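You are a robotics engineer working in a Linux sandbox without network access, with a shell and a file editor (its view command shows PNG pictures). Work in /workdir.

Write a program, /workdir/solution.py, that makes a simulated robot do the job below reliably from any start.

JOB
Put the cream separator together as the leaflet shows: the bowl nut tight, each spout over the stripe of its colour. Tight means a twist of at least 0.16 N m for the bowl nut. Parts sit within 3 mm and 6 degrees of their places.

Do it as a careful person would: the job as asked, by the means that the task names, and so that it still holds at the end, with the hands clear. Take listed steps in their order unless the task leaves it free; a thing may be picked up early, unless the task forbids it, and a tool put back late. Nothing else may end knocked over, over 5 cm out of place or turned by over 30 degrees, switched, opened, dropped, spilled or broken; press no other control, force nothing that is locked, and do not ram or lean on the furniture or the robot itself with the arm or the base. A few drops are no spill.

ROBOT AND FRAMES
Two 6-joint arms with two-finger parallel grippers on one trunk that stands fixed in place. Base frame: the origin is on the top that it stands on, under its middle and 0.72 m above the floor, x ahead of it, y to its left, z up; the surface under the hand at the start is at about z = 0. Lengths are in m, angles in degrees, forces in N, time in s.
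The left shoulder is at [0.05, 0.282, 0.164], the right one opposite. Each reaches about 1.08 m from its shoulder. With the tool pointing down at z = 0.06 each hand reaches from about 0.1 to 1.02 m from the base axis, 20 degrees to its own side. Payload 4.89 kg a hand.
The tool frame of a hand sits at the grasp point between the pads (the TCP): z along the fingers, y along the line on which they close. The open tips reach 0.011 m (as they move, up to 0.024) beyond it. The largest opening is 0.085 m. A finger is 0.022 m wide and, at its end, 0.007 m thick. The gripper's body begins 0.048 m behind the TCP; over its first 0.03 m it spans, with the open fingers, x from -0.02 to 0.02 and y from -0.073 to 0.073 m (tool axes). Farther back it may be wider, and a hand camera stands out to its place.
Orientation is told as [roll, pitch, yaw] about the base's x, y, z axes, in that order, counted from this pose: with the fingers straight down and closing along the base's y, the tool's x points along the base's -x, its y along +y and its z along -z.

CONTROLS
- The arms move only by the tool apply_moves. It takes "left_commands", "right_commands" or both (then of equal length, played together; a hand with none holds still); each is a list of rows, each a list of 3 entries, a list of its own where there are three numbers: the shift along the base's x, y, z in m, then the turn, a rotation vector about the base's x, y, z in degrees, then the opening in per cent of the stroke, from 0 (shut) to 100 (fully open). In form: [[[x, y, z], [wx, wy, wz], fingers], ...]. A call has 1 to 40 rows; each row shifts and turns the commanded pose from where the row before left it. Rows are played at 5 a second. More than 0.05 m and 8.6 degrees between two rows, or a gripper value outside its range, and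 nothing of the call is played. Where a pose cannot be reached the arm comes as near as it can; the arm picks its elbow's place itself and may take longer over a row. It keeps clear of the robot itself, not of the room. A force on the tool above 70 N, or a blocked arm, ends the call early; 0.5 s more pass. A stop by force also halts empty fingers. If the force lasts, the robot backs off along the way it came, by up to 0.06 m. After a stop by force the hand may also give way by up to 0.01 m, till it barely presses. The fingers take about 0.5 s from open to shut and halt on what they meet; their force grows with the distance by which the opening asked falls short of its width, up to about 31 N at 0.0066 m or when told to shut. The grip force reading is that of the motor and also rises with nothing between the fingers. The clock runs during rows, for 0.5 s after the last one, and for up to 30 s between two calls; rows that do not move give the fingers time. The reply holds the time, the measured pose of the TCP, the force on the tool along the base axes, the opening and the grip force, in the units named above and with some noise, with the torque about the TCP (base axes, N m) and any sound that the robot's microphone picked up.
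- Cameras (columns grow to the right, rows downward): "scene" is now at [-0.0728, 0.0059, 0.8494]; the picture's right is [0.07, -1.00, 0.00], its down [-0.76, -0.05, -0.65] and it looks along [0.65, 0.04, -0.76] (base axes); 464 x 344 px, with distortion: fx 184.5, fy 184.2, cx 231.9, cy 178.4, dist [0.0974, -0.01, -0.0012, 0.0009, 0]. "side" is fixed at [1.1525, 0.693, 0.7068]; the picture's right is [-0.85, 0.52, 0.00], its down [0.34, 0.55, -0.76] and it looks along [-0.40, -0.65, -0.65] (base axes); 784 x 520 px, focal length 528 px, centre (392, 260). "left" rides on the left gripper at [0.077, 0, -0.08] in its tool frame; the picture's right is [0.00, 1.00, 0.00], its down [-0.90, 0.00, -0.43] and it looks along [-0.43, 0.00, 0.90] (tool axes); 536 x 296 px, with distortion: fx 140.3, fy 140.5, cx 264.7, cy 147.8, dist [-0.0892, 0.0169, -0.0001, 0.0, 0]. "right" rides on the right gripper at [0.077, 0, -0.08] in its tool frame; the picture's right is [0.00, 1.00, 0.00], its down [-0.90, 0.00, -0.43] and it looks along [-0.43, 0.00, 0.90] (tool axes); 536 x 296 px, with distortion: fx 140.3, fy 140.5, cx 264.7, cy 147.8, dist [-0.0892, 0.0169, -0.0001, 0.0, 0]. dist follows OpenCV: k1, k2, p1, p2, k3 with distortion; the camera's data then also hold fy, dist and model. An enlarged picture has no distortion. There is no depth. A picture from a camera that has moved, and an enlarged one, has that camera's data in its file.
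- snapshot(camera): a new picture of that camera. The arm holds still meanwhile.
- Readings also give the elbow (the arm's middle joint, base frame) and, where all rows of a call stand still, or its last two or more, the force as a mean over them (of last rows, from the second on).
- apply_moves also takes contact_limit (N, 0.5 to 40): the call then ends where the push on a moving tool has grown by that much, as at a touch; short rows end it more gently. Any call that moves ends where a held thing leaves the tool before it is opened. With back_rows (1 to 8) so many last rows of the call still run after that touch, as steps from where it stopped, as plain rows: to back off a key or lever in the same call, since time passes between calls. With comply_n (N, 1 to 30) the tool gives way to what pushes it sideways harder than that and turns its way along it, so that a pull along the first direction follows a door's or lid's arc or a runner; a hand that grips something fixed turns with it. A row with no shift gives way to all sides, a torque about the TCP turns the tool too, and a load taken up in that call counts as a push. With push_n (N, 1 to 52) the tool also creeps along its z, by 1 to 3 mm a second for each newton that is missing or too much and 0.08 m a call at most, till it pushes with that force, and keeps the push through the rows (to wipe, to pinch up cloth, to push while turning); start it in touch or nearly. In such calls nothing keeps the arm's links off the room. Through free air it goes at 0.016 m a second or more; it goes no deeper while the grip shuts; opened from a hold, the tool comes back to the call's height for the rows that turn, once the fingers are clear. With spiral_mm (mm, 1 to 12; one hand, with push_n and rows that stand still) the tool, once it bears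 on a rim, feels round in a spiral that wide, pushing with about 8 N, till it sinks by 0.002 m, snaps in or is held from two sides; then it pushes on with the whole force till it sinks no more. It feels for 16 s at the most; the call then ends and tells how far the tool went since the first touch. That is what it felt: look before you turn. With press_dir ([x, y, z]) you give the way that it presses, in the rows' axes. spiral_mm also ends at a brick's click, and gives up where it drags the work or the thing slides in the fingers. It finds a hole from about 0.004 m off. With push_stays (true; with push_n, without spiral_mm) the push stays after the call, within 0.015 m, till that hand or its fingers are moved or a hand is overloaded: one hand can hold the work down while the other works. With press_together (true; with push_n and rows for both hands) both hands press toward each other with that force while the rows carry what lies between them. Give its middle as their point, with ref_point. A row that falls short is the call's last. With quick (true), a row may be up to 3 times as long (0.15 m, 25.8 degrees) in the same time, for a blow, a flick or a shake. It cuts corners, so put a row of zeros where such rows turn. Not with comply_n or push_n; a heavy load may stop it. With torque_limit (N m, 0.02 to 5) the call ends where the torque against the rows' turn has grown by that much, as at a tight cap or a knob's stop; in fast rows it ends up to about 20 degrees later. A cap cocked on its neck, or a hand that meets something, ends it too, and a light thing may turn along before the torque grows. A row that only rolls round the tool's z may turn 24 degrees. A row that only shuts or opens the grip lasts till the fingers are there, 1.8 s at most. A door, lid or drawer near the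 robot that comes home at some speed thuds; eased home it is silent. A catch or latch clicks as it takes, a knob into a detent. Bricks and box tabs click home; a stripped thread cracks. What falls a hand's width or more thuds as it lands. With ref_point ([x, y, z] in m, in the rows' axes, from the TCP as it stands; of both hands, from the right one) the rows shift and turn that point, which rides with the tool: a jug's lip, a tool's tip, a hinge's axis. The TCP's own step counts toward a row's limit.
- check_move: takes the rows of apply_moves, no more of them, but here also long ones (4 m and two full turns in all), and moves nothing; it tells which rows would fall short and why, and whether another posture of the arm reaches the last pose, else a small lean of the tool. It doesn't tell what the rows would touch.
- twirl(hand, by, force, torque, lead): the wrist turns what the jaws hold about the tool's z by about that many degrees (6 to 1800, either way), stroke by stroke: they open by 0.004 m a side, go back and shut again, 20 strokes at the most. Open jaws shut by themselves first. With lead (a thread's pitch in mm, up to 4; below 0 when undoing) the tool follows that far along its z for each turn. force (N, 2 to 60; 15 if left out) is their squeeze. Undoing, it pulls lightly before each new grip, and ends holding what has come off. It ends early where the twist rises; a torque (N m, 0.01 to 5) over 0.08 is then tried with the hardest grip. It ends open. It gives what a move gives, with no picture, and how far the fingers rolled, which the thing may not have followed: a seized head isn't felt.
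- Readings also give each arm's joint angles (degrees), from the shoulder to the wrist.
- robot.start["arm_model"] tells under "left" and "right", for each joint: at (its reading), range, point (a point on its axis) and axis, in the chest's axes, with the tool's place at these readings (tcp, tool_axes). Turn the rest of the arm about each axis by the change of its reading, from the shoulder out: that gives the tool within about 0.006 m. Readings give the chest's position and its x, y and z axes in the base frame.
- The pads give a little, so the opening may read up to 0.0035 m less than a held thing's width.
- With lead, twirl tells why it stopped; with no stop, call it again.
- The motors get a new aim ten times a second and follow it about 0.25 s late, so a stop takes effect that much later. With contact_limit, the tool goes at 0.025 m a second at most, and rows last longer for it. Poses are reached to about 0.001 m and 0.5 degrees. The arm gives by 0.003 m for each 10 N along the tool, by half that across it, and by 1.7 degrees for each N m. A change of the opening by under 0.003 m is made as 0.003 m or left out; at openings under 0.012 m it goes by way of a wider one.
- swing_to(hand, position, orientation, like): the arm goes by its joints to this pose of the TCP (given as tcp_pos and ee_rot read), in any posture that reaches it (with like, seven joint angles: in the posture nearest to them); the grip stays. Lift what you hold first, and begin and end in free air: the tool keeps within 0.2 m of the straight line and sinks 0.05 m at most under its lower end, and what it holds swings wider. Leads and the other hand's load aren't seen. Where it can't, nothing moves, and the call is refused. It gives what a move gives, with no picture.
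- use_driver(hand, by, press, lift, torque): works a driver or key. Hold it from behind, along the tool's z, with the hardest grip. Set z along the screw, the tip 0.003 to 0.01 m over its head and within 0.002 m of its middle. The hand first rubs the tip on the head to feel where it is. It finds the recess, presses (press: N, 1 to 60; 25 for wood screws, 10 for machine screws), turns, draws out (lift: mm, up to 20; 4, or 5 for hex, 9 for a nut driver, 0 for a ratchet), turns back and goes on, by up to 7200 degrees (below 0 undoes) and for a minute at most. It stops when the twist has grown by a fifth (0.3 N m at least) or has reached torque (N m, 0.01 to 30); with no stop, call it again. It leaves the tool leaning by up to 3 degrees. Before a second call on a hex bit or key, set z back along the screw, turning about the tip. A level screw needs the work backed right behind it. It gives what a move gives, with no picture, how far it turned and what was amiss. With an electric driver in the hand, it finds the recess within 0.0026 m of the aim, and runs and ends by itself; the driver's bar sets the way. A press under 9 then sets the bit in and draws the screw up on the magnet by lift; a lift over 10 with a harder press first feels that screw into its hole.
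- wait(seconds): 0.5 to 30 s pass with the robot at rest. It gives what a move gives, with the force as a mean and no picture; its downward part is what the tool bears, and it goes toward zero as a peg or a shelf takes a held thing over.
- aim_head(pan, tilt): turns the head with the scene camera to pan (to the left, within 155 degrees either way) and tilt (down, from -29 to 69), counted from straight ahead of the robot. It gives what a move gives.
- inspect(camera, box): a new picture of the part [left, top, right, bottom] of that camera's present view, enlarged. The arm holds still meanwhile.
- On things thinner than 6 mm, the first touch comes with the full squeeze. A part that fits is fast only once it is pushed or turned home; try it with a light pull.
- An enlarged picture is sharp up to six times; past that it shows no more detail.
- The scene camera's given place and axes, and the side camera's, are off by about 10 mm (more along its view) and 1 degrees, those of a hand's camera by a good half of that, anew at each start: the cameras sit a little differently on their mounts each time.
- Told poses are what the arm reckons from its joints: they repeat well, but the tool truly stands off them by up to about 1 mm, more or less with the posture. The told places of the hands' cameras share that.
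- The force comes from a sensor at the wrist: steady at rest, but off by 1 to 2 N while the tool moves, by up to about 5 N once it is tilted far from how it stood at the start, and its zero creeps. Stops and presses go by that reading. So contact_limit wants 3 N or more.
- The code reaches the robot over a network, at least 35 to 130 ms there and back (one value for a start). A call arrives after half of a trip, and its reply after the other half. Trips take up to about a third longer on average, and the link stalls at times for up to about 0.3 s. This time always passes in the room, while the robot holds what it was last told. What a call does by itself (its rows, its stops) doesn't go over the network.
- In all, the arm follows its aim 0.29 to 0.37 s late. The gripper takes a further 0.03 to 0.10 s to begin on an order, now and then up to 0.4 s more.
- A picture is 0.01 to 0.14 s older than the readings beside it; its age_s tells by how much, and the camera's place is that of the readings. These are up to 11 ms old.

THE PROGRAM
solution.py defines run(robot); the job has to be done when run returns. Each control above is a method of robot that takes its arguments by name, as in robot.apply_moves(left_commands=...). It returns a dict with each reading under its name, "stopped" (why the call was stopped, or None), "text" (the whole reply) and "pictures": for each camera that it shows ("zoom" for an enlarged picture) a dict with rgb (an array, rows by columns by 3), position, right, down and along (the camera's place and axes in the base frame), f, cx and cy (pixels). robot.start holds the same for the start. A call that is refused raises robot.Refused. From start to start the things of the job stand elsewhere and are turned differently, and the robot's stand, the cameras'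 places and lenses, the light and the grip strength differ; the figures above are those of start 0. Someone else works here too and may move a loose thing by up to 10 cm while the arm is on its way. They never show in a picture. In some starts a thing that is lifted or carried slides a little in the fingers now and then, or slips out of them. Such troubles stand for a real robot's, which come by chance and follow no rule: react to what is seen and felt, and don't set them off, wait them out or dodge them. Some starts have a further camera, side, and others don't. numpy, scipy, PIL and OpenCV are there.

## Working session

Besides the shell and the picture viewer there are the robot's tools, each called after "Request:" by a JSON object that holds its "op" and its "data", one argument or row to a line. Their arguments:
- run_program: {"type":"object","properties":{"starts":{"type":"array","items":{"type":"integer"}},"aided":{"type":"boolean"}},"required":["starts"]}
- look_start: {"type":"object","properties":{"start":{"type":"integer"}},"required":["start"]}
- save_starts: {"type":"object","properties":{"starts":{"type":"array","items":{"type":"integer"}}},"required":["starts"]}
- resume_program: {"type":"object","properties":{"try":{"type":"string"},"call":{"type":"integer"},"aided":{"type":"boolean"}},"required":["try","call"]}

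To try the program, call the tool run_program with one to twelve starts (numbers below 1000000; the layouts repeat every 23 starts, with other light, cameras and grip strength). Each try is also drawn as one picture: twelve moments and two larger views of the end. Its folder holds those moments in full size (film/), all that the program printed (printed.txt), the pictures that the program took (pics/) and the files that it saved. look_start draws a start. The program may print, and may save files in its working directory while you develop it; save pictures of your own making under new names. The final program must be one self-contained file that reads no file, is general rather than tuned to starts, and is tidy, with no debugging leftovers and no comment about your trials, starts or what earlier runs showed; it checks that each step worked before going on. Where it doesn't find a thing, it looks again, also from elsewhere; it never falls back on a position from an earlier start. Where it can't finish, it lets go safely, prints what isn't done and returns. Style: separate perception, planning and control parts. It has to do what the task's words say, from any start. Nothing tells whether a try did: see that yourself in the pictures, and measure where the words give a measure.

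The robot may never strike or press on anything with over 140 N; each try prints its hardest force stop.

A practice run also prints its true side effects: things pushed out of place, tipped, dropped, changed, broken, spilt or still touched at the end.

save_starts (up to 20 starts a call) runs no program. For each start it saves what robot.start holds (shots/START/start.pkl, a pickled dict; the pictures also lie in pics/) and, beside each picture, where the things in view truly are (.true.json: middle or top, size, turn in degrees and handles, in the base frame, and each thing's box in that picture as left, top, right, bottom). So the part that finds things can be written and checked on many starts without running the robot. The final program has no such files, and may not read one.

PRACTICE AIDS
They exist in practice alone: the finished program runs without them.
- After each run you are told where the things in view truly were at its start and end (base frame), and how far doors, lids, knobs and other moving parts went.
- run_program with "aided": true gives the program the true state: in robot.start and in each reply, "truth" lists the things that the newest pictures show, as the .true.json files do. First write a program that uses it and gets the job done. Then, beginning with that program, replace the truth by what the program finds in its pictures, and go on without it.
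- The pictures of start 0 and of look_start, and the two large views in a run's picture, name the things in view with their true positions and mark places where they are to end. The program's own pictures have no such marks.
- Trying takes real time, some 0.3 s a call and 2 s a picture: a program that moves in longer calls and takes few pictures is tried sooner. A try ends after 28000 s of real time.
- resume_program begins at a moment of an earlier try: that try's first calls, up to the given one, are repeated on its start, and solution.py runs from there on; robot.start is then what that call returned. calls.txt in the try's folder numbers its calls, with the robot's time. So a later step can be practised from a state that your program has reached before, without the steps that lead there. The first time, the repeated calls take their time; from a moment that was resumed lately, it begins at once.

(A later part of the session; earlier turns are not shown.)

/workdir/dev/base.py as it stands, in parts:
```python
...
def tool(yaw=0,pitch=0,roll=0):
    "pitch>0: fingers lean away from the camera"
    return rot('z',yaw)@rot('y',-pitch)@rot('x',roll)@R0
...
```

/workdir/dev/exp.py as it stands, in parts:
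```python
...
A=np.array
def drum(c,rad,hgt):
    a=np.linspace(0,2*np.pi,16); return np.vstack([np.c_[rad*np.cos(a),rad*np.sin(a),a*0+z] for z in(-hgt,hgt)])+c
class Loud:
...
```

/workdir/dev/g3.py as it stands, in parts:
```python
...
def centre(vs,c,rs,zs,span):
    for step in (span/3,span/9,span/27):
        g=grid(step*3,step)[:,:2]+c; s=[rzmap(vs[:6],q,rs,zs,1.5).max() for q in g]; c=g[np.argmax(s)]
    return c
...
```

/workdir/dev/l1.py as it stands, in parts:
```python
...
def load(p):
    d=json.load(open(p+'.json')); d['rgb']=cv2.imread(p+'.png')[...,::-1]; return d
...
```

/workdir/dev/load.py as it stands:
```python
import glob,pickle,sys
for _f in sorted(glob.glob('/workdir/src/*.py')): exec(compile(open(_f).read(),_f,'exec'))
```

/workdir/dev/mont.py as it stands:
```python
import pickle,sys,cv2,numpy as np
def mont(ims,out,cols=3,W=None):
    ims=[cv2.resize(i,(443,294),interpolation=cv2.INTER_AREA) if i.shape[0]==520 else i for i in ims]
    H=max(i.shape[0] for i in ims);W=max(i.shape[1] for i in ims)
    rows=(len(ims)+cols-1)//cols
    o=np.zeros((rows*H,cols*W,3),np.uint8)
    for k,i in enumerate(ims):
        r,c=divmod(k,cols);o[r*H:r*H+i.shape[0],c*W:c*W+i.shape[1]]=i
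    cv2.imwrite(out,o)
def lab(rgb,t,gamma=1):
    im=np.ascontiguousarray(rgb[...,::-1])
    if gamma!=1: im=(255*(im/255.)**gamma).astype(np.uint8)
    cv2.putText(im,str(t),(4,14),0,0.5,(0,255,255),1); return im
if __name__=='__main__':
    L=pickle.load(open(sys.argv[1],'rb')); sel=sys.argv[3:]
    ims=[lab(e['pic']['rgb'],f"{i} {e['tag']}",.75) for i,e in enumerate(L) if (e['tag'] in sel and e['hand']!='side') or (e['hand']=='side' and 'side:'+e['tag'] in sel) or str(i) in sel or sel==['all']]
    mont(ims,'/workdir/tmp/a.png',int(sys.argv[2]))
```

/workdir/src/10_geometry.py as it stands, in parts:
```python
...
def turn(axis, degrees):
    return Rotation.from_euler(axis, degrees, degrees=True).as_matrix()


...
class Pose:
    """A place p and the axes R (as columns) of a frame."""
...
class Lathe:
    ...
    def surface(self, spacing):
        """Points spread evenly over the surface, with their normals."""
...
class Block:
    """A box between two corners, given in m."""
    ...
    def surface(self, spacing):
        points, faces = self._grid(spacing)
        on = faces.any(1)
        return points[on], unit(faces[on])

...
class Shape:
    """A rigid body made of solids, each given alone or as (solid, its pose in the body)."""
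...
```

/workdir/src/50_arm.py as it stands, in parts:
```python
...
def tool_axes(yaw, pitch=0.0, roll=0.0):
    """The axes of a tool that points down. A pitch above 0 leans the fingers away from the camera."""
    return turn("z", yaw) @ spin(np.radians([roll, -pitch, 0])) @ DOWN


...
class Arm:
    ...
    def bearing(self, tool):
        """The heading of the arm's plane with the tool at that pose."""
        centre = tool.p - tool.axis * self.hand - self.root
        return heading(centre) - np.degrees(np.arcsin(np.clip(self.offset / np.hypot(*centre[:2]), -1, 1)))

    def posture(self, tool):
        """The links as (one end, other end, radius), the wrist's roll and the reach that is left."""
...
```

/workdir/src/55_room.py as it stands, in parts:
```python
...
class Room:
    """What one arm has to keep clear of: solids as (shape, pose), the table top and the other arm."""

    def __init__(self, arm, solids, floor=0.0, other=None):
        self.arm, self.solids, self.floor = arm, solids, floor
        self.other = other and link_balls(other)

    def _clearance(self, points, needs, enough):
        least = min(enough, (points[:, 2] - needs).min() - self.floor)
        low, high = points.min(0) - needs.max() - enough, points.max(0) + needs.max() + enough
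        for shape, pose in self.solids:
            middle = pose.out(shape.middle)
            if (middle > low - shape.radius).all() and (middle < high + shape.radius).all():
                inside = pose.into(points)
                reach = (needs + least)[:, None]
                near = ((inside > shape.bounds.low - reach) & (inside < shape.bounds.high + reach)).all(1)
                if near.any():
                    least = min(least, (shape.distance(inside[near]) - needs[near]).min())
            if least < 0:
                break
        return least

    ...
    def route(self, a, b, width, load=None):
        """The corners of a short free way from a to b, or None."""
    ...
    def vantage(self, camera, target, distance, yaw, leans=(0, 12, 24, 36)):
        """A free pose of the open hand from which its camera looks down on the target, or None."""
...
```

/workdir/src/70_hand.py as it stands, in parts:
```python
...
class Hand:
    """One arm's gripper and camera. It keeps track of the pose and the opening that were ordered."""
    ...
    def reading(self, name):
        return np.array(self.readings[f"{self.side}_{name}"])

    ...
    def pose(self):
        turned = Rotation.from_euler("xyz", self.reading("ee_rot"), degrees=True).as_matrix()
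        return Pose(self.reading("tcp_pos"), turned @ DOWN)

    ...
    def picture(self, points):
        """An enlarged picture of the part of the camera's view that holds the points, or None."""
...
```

View /workdir/tmp/a.png

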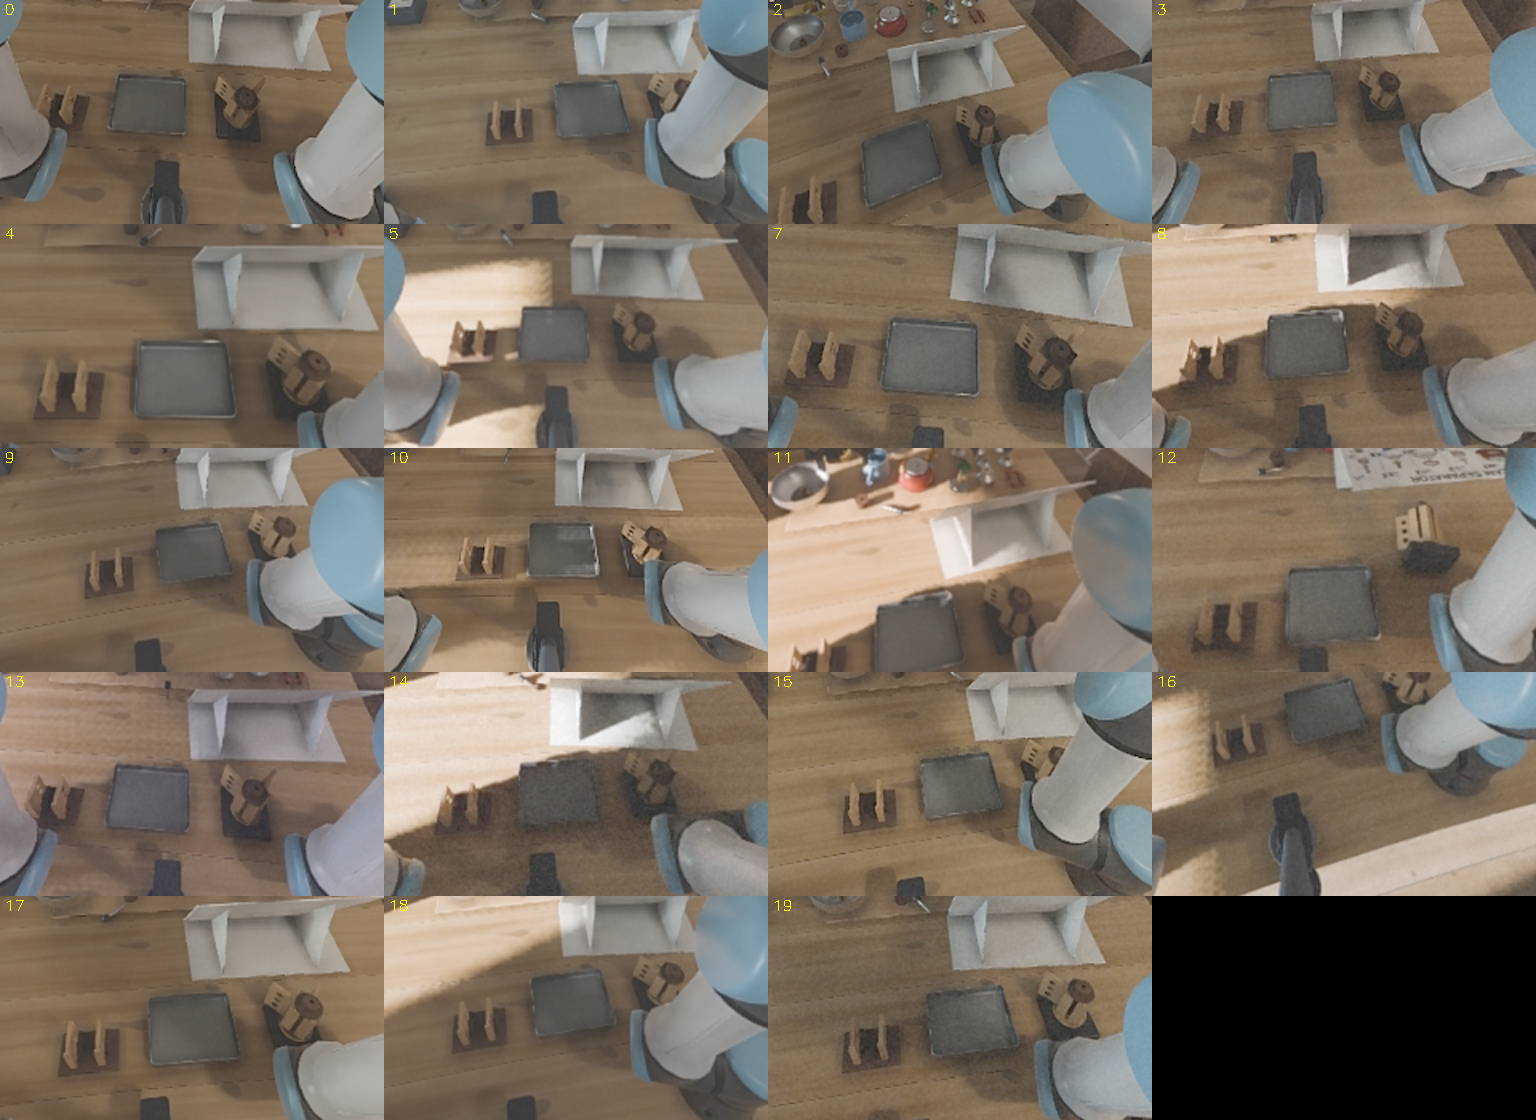

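View /workdir/tmp/b.png

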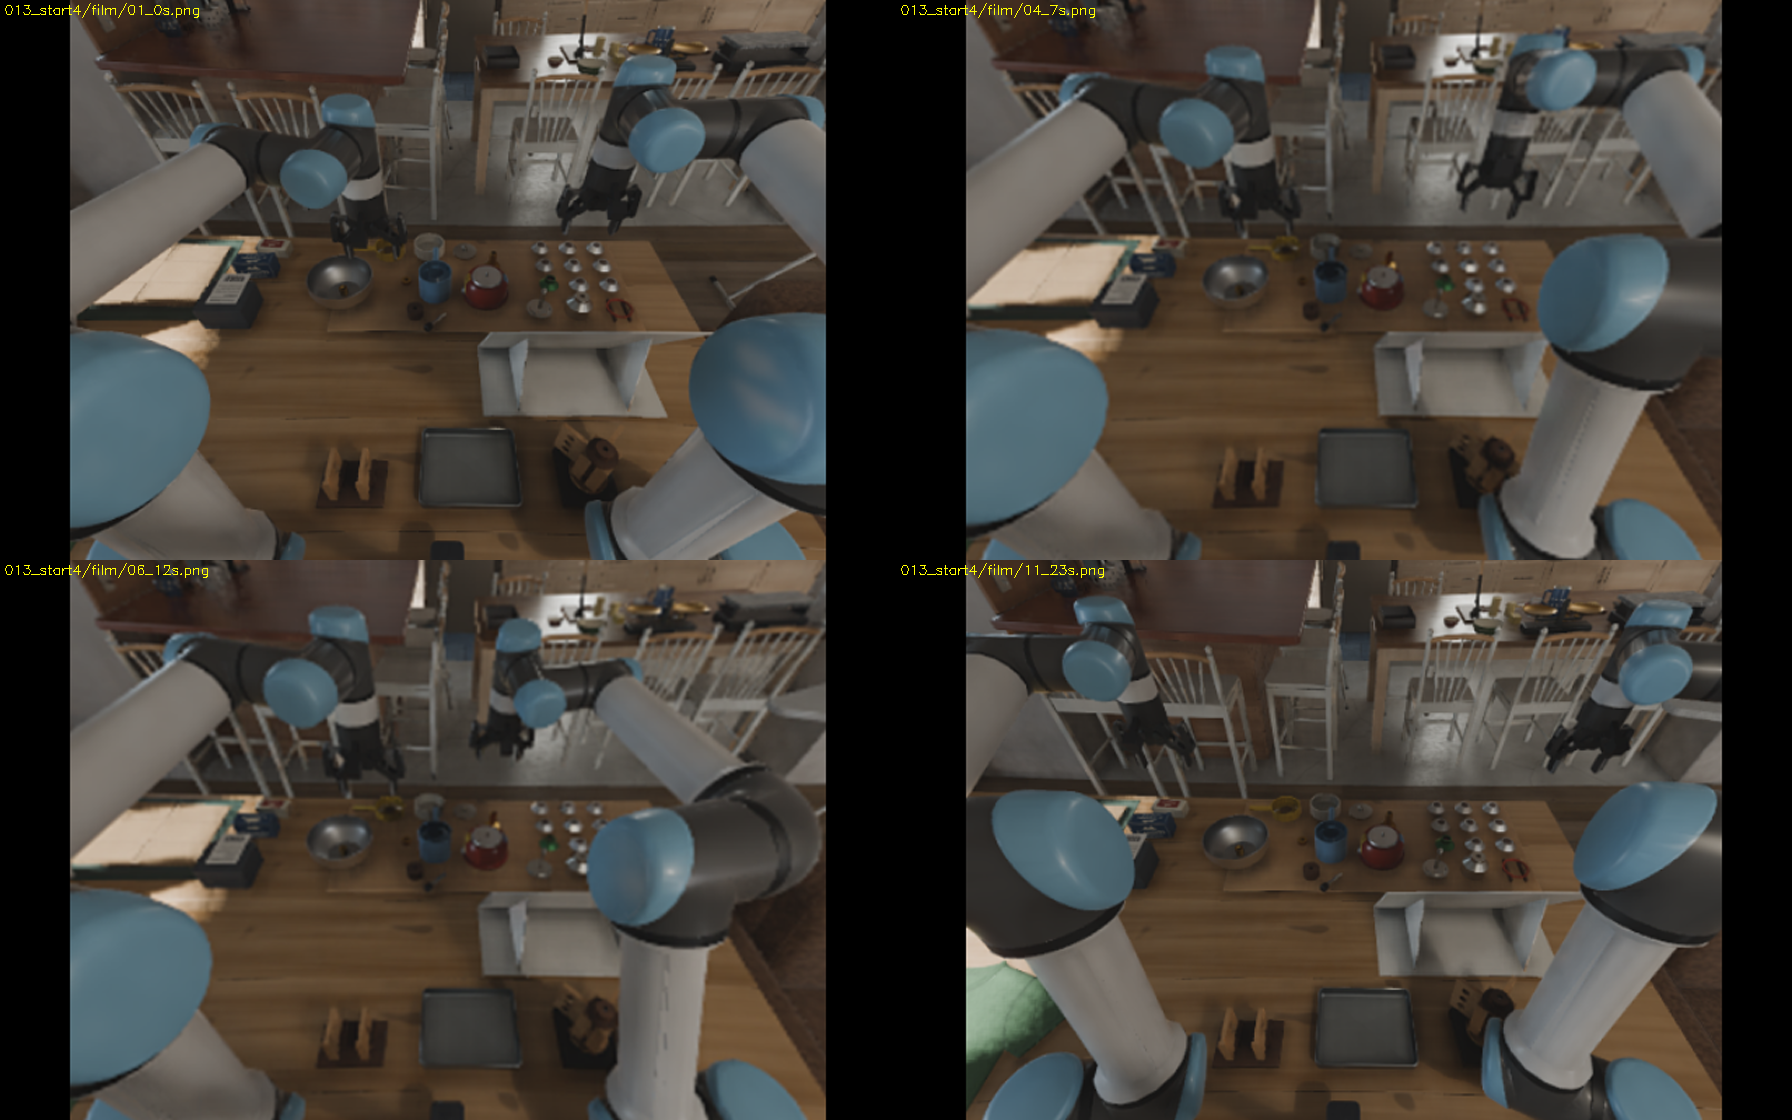

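```bash
cd /workdir && cat > tmp/q.py <<'E'
import json,pickle,numpy as np
for s in [0,1,2,3,4,5,7,8,9,10,11,12,13,14,15,16,17,18,19]:
    T=[t for c in('right','scene','left') for t in json.load(open(f'shots/{s}/pics/000_{c}.true.json'))['things']]
    g=[t for t in T if t['name']=='rubber ring'][0]['centre']; d=pickle.load(open(f'shots/{s}/start.pkl','rb'))
    gr=[t for t in T if t['name']=='green top cone'][0]['centre']
    print(s,'d',round(g[0]-.656,3),round(g[1]+.385,3),'green',round(gr[0]-g[0],3),round(gr[1]-g[1],3),'R',d['right_tcp_pos'],d['right_joint angles'][0],'L',d['left_tcp_pos'],[ (t['name'],t['centre']) for t in T if 'dasher' in t['name']][:1],'side' in d['pictures'])
E
python3 tmp/q.py
cat > solution.py <<'E'
exec(open('/workdir/dev/exp.py').read())
import os,time
def run(robot):
    rd=dict(robot.start); lo=Loud(robot)
    L,R=Hand(lo,'left',rd),Hand(lo,'right',rd); log=[]
    def keep(v,tag,side):
        log.append(dict(tag=tag,hand=side,tcp=v.tool and (v.tool.p,v.tool.R),w=v.width,pic=dict(rgb=v.rgb.astype(np.uint8),position=v.told.p,right=v.told.R[:,0],down=v.told.R[:,1],along=v.told.R[:,2],f=v.f,cx=v.centre[0]+.5,cy=v.centre[1]+.5)))
    def look(h,pts,tag):
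        v=h.picture(pts)
        if v is not None: keep(v,tag,h.side)
    def tr():
        for n,t in lo.truth.items():
            if any(k in n for k in('dash','leafl','stand','board','butter','tray')): print('  ',n,t['centre'],t['size'],t['yaw'],t['tilt'])
    ring=[t for t in rd['truth'] if t['name']=='rubber ring'][0]['centre']; D=A([ring[0]-.656+.2,ring[1]+.385-.17,.09])
    L.go(Pose((.6,.4,.39),L.pose.R)); R.go(Pose([*R.pose.p[:2],.39],R.pose.R))
    for p,y,pt in (((.42,D[1]+.2,.38),-150,25),((.33,D[1]+.15,.38),-110,15)):
        R.go(Pose(p,tool_axes(y,pt)),rest=1); look(R,drum(D,.1,.1),'dasher')
    tr()
    R.go(Pose((.7,-.2,.34),tool_axes(0)))
    for y in np.arange(-.30,-.56,-.015):
        R.go(Pose((.7,y,.34),tool_axes(0)),rest=1); print(round(y,3),R.reading('joint angles')[:2])
        if 'leant' in rd['text']: break
    R.go(Pose((.42,D[1]+.2,.38),tool_axes(-150,25)),rest=1); look(R,drum(D,.1,.1),'dasher'); tr()
    pickle.dump(log,open('log.pkl','wb'))
E
```

```text
0 d 0.0 -0.001 green 0.095 0.18 R [0.5896, -0.2105, 0.2922] 8.0 L [0.6198, 0.2447, 0.2837] [] True
1 d 0.05 -0.2 green 0.095 0.18 R [0.608, -0.4637, 0.3477] -18.7 L [0.4648, 0.0986, 0.3561] [] True
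2 d 0.0 -0.101 green 0.095 0.18 R [0.4663, -0.3119, 0.32] -3.7 L [0.5406, 0.1488, 0.3448] [] True
3 d 0.0 -0.05 green 0.095 0.18 R [0.5091, -0.2362, 0.3724] 6.2 L [0.5423, 0.1433, 0.3463] [] True
4 d 0.0 -0.1 green 0.095 0.18 R [0.57, -0.2851, 0.3708] 0.1 L [0.5377, 0.1604, 0.3278] [] True
5 d 0.0 -0.05 green 0.095 0.18 R [0.482, -0.2869, 0.3792] -0.1 L [0.5709, 0.1987, 0.3095] [] True
7 d 0.0 -0.05 green 0.095 0.18 R [0.6085, -0.3331, 0.2785] -5.0 L [0.5223, 0.2056, 0.3655] [] True
8 d 0.0 -0.051 green 0.095 0.18 R [0.4939, -0.2641, 0.3321] 2.8 L [0.5451, 0.1332, 0.3398] [] True
9 d 0.05 -0.201 green 0.095 0.18 R [0.4943, -0.4171, 0.3575] -17.6 L [0.5597, 0.0418, 0.3398] [] True
10 d 0.0 -0.1 green 0.095 0.18 R [0.4486, -0.3373, 0.3783] -7.7 L [0.4646, 0.0975, 0.3734] [] True
11 d 0.0 -0.101 green 0.095 0.181 R [0.5463, -0.3159, 0.2761] -3.6 L [0.4663, 0.0907, 0.3729] [] True
12 d -0.05 -0.101 green 0.095 0.18 R [0.6167, -0.3379, 0.3293] -5.4 L [0.5566, 0.0702, 0.3751] [] True
13 d 0.0 0.0 green 0.095 0.18 R [0.5769, -0.2943, 0.3862] -0.9 L [0.5909, 0.211, 0.2787] [] True
14 d 0.0 -0.1 green 0.095 0.18 R [0.3889, -0.2719, 0.3206] 2.3 L [0.5392, 0.154, 0.3784] [] True
15 d 0.05 -0.201 green 0.095 0.18 R [0.5787, -0.512, 0.3723] -24.8 L [0.56, 0.0304, 0.3502] [] True
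16 d 0.05 -0.2 green 0.095 0.18 R [0.5058, -0.3863, 0.3268] -13.1 L [0.5477, 0.1216, 0.3573] [] True
17 d 0.0 -0.151 green 0.095 0.18 R [0.4787, -0.2913, 0.3753] -0.7 L [0.5517, 0.1029, 0.2883] [] True
18 d 0.05 -0.201 green 0.095 0.18 R [0.535, -0.4223, 0.2868] -16.7 L [0.5584, 0.0573, 0.35] [] True
19 d 0.05 -0.201 green 0.095 0.18 R [0.4698, -0.363, 0.3649] -11.0 L [0.5597, 0.039, 0.3124] [] True
```

Request:
{"op": "run_program", "data": {
  "starts": [4],
  "aided": true
}}

```text
start 4: the program ran to its end; ended at 30 s after 22 calls; force stops 0; side effects: none; picture: runs/014_start4/film.png
truly, at the start (base frame, m): bowl foot middle [0.651, -0.26, 0.058], turned 90.0 degrees; brass distributor middle [0.844, -0.141, 0.039], turned 164.0 degrees; cone disc middle [0.921, -0.485, 0.03], turned 90.0 degrees; cone disc middle [0.921, -0.395, 0.03], turned 90.0 degrees; rubber ring middle [0.656, -0.485, 0.025], turned 90.0 degrees; cone disc middle [0.921, -0.305, 0.03], turned 90.0 degrees; cone disc middle [0.836, -0.485, 0.03], turned 90.0 degrees; cone disc middle [0.836, -0.395, 0.03], turned 90.0 degrees; bowl hood middle [0.656, -0.37, 0.042], turned 90.0 degrees; cone disc middle [0.836, -0.305, 0.03], turned 90.0 degrees; cone disc middle [0.751, -0.485, 0.03], turned 90.0 degrees; cone disc middle [0.751, -0.395, 0.03], turned 90.0 degrees; milk tank middle [0.708, 0.309, 0.05], turned 95.0 degrees; green top cone middle [0.751, -0.305, 0.036], turned 90.0 degrees; blue milk spout middle [0.761, 0.039, 0.053], turned 0.0 degrees; tap stopper middle [0.604, 0.035, 0.019], turned -129.0 degrees
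truly, at the end (base frame, m): bowl foot middle [0.651, -0.26, 0.058], turned 90.0 degrees; brass distributor middle [0.844, -0.141, 0.039], turned 164.0 degrees; cone disc middle [0.921, -0.485, 0.03], turned 90.0 degrees; cone disc middle [0.921, -0.395, 0.03], turned 90.0 degrees; rubber ring middle [0.656, -0.485, 0.025], turned 90.0 degrees; cone disc middle [0.921, -0.305, 0.03], turned 90.0 degrees; cone disc middle [0.836, -0.485, 0.03], turned 90.0 degrees; cone disc middle [0.836, -0.395, 0.03], turned 90.0 degrees; bowl hood middle [0.656, -0.37, 0.042], turned 90.0 degrees; cone disc middle [0.836, -0.305, 0.03], turned 90.0 degrees; cone disc middle [0.751, -0.485, 0.03], turned 90.0 degrees; cone disc middle [0.751, -0.395, 0.03], turned 90.0 degrees; milk tank middle [0.708, 0.309, 0.05], turned 95.0 degrees; green top cone middle [0.751, -0.305, 0.036], turned 90.0 degrees; blue milk spout middle [0.761, 0.039, 0.053], turned 0.0 degrees; tap stopper middle [0.604, 0.035, 0.019], turned -129.0 degrees
  > right hand out of reach, approached as far as the arm can: row 20 (row 20: joint 6 at its end (1 is at the shoulder); short by 0.007 m and 4.0 degrees)
-0.3 [-1.2 20. ]
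-0.315 [-2.6 19.6]
-0.33 [-3.9 19.2]
-0.345 [-5.3 18.9]
-0.36 [-6.6 18.7]
-0.375 [-8.  18.7]
-0.39 [-9.4 18.5]
-0.405 [-10.7  18.4]
-0.42 [-12.1  18.4]
-0.435 [-13.4  18.4]
  > the right upper arm leant on something, up to 16 N
-0.45 [-14.7  18.4]
  > right hand out of reach, approached as far as the arm can: row 20 (row 20: joint 6 at its end (1 is at the shoulder); short by 0.011 m and 4.0 degrees)
  > the right upper arm leant on something, up to 11 N
```

```bash
cd /workdir && python3 dev/mont.py runs/014_start4/log.pkl 2 all; ls runs/014_start4/pics; cat runs/014_start4/pics/*zoom*.true.json 2>/dev/null | head -c 1500
```

```text
000_left.json
000_left.png
000_right.json
000_right.png
000_scene.json
000_scene.png
000_side.json
000_side.png
001_left.json
001_left.png
002_right.json
002_right.png
007_zoom.json
007_zoom.png
009_zoom.json
009_zoom.png
027_zoom.json
027_zoom.png
```

View /workdir/tmp/a.png

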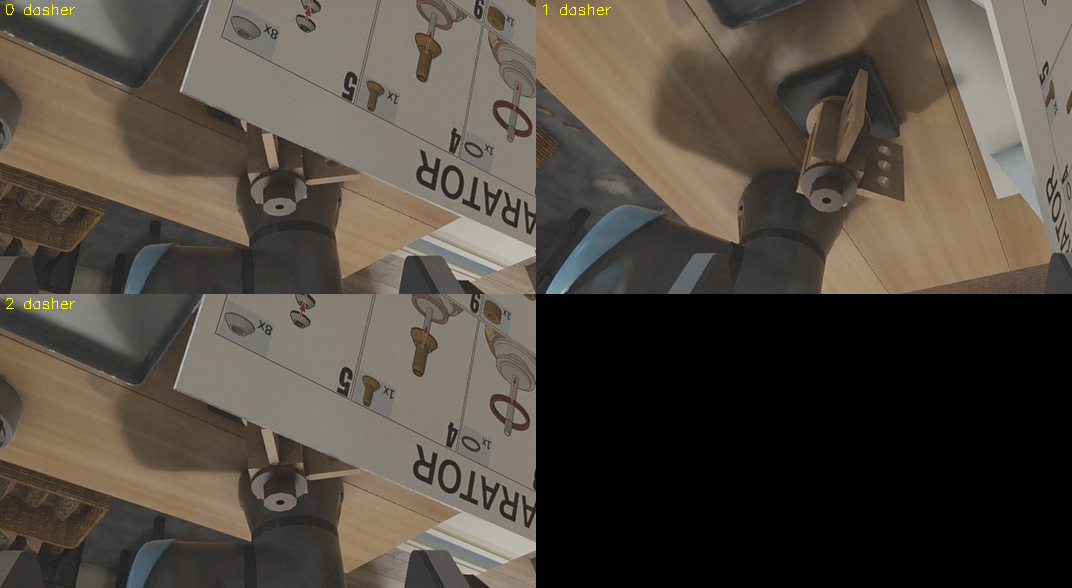

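```bash
cd /workdir
python3 - <<'E'
import pickle,sys
sys.path.insert(0,'dev'); from mont import *
L=pickle.load(open('runs/013_start12/log.pkl','rb'))['log']
mont([lab(e['pic']['rgb'],f"{i} {e['tag']} f{e['pic']['f']:.0f}",.75) for i,e in enumerate(L[:12])],'tmp/a.png',3)
E
```

```text
(no output)
```

View /workdir/tmp/a.png

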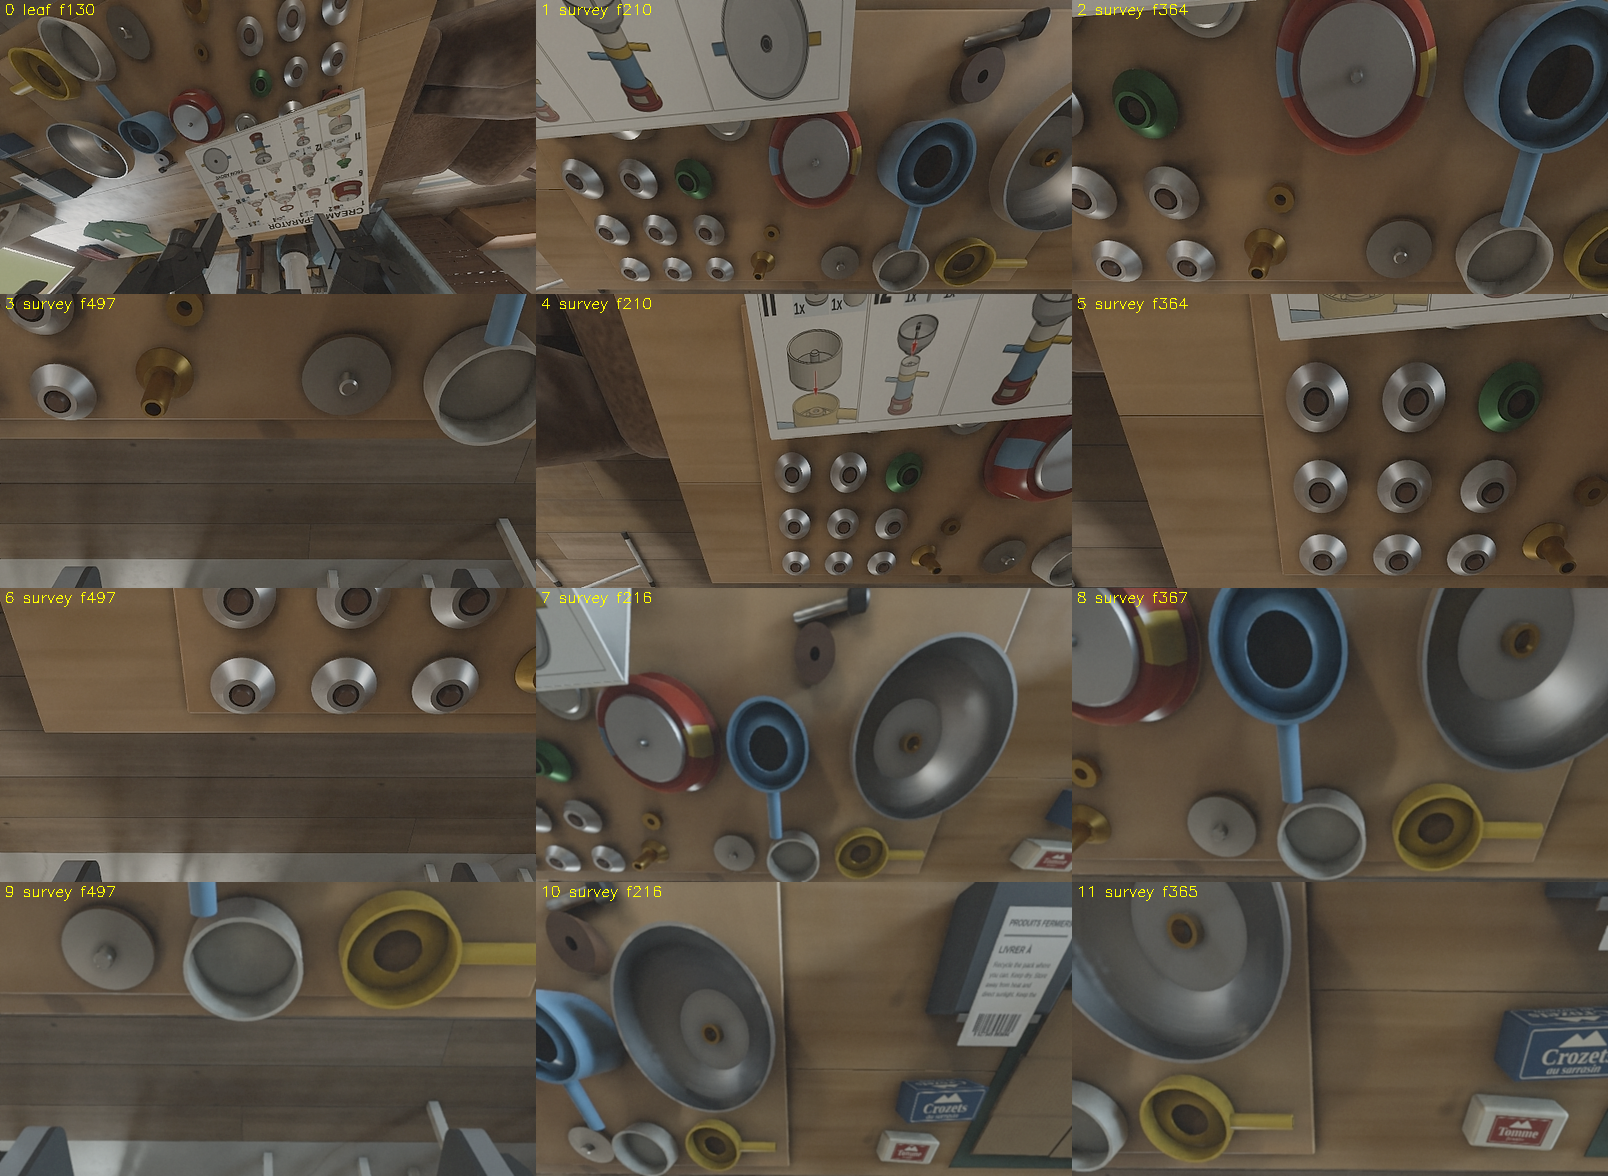

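```bash
cd /workdir && python3 - <<'E'
s=open('src/55_room.py').read()
s=s.replace('''solids, floor=0.0, other=None):
        self.arm, self.solids, self.floor = arm, solids, floor''','''solids, other=None):
        self.arm, self.solids = arm, solids''').replace("(points[:, 2] - needs).min() - self.floor)","(points[:, 2] - needs).min())")
open('src/55_room.py','w').write(s)
E
cat > solution.py <<'E'
exec(open('/workdir/dev/exp.py').read())
import os,time
def run(robot):
    rd=dict(robot.start); lo=Loud(robot)
    L,R=Hand(lo,'left',rd),Hand(lo,'right',rd); log=[]
    def keep(v,tag,side):
        log.append(dict(tag=tag,hand=side,tcp=v.tool and (v.tool.p,v.tool.R),w=v.width,pic=dict(rgb=v.rgb.astype(np.uint8),position=v.told.p,right=v.told.R[:,0],down=v.told.R[:,1],along=v.told.R[:,2],f=v.f,cx=v.centre[0]+.5,cy=v.centre[1]+.5)))
    def look(h,pts,tag):
        v=h.picture(pts)
        if v is not None: keep(v,tag,h.side)
    def box(lo_,hi_): return Block(lo_,hi_).surface(.05)[0]
    tr=[t for t in rd['truth'] if t['name']=='green top cone']
    B=A(tr[0]['centre'])*[1,1,0]+[-.030,.195,.01]
    for h in (L,R): h.go(Pose([*h.pose.p[:2],.39],h.pose.R))
    L.go(Pose((.55,.4,.38),tool_axes(0)))
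    R.go(Pose((.34,-.15,.38),tool_axes(-100,12)),rest=1)
    look(R,box((.12,-.42,.1),(.28,-.1,.16)),'dasher')
    R.go(Pose((.62,-.28,.38),tool_axes(165,15)),rest=1)
    look(R,box((.35,-.75,0),(.7,.1,.28)),'leaf')
    for h,ys in ((R,((-.30,-.44),(-.12,-.12))),(L,((.06,.06),(.33,.33)))):
        for y,ty in ys:
            h.go(Pose((.64,y,.34),tool_axes(0,5)),rest=1)
            for x in (.62,.80): look(h,box((x-.12,ty-.2,0),(x+.12,ty+.2,.03)),'survey')
            h.go(Pose((.84,y,.30),tool_axes(0,20)),rest=1)
            look(h,box((.77,ty-.2,0),(1.03,ty+.2,.03)),'survey')
        h.go(Pose((.55,.4 if h is L else -.3,.38),tool_axes(0)))
    fog=Shape(Block((.5,-.8,0),(1.1,.7,.115)),spacing=.05)
    for h,o in ((L,R),(R,L)):
        room=Room(h.arm,[(fog,Pose()),(LEAFLET,Pose(B+[-.171,-.255,-.01],turn('y',-30)))],o.arm.posture(o.aim)[0]); b=h.arm.bearing(Pose(B,tool_axes(0)))
        for yaw,dist in ((0,.27),(-120,.17),(0,.16),(120,.17),(160,.25)):
            p=room.vantage(h.told_camera,B+UP*.07,dist,b+yaw)
            way=p and room.route(h.aim,p,STROKE)
            if not way: print('no vantage',h.side,yaw,p is None); continue
            for c in way: h.go(c,rest=1)
            look(h,drum(B+UP*.04,.09,.045),'cal')
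        for c in room.route(h.aim,Pose((.55,.4 if h is L else -.3,.38),tool_axes(0)),STROKE): h.go(c,rest=1)
    pickle.dump(dict(log=log,truth=lo.truth,start=[t for t in robot.start['truth']],B=B,model=rd['arm_model'],chest=rd['chest position']),open('log.pkl','wb'))
    print('time',rd['time'])
E
```

```text
(no output)
```

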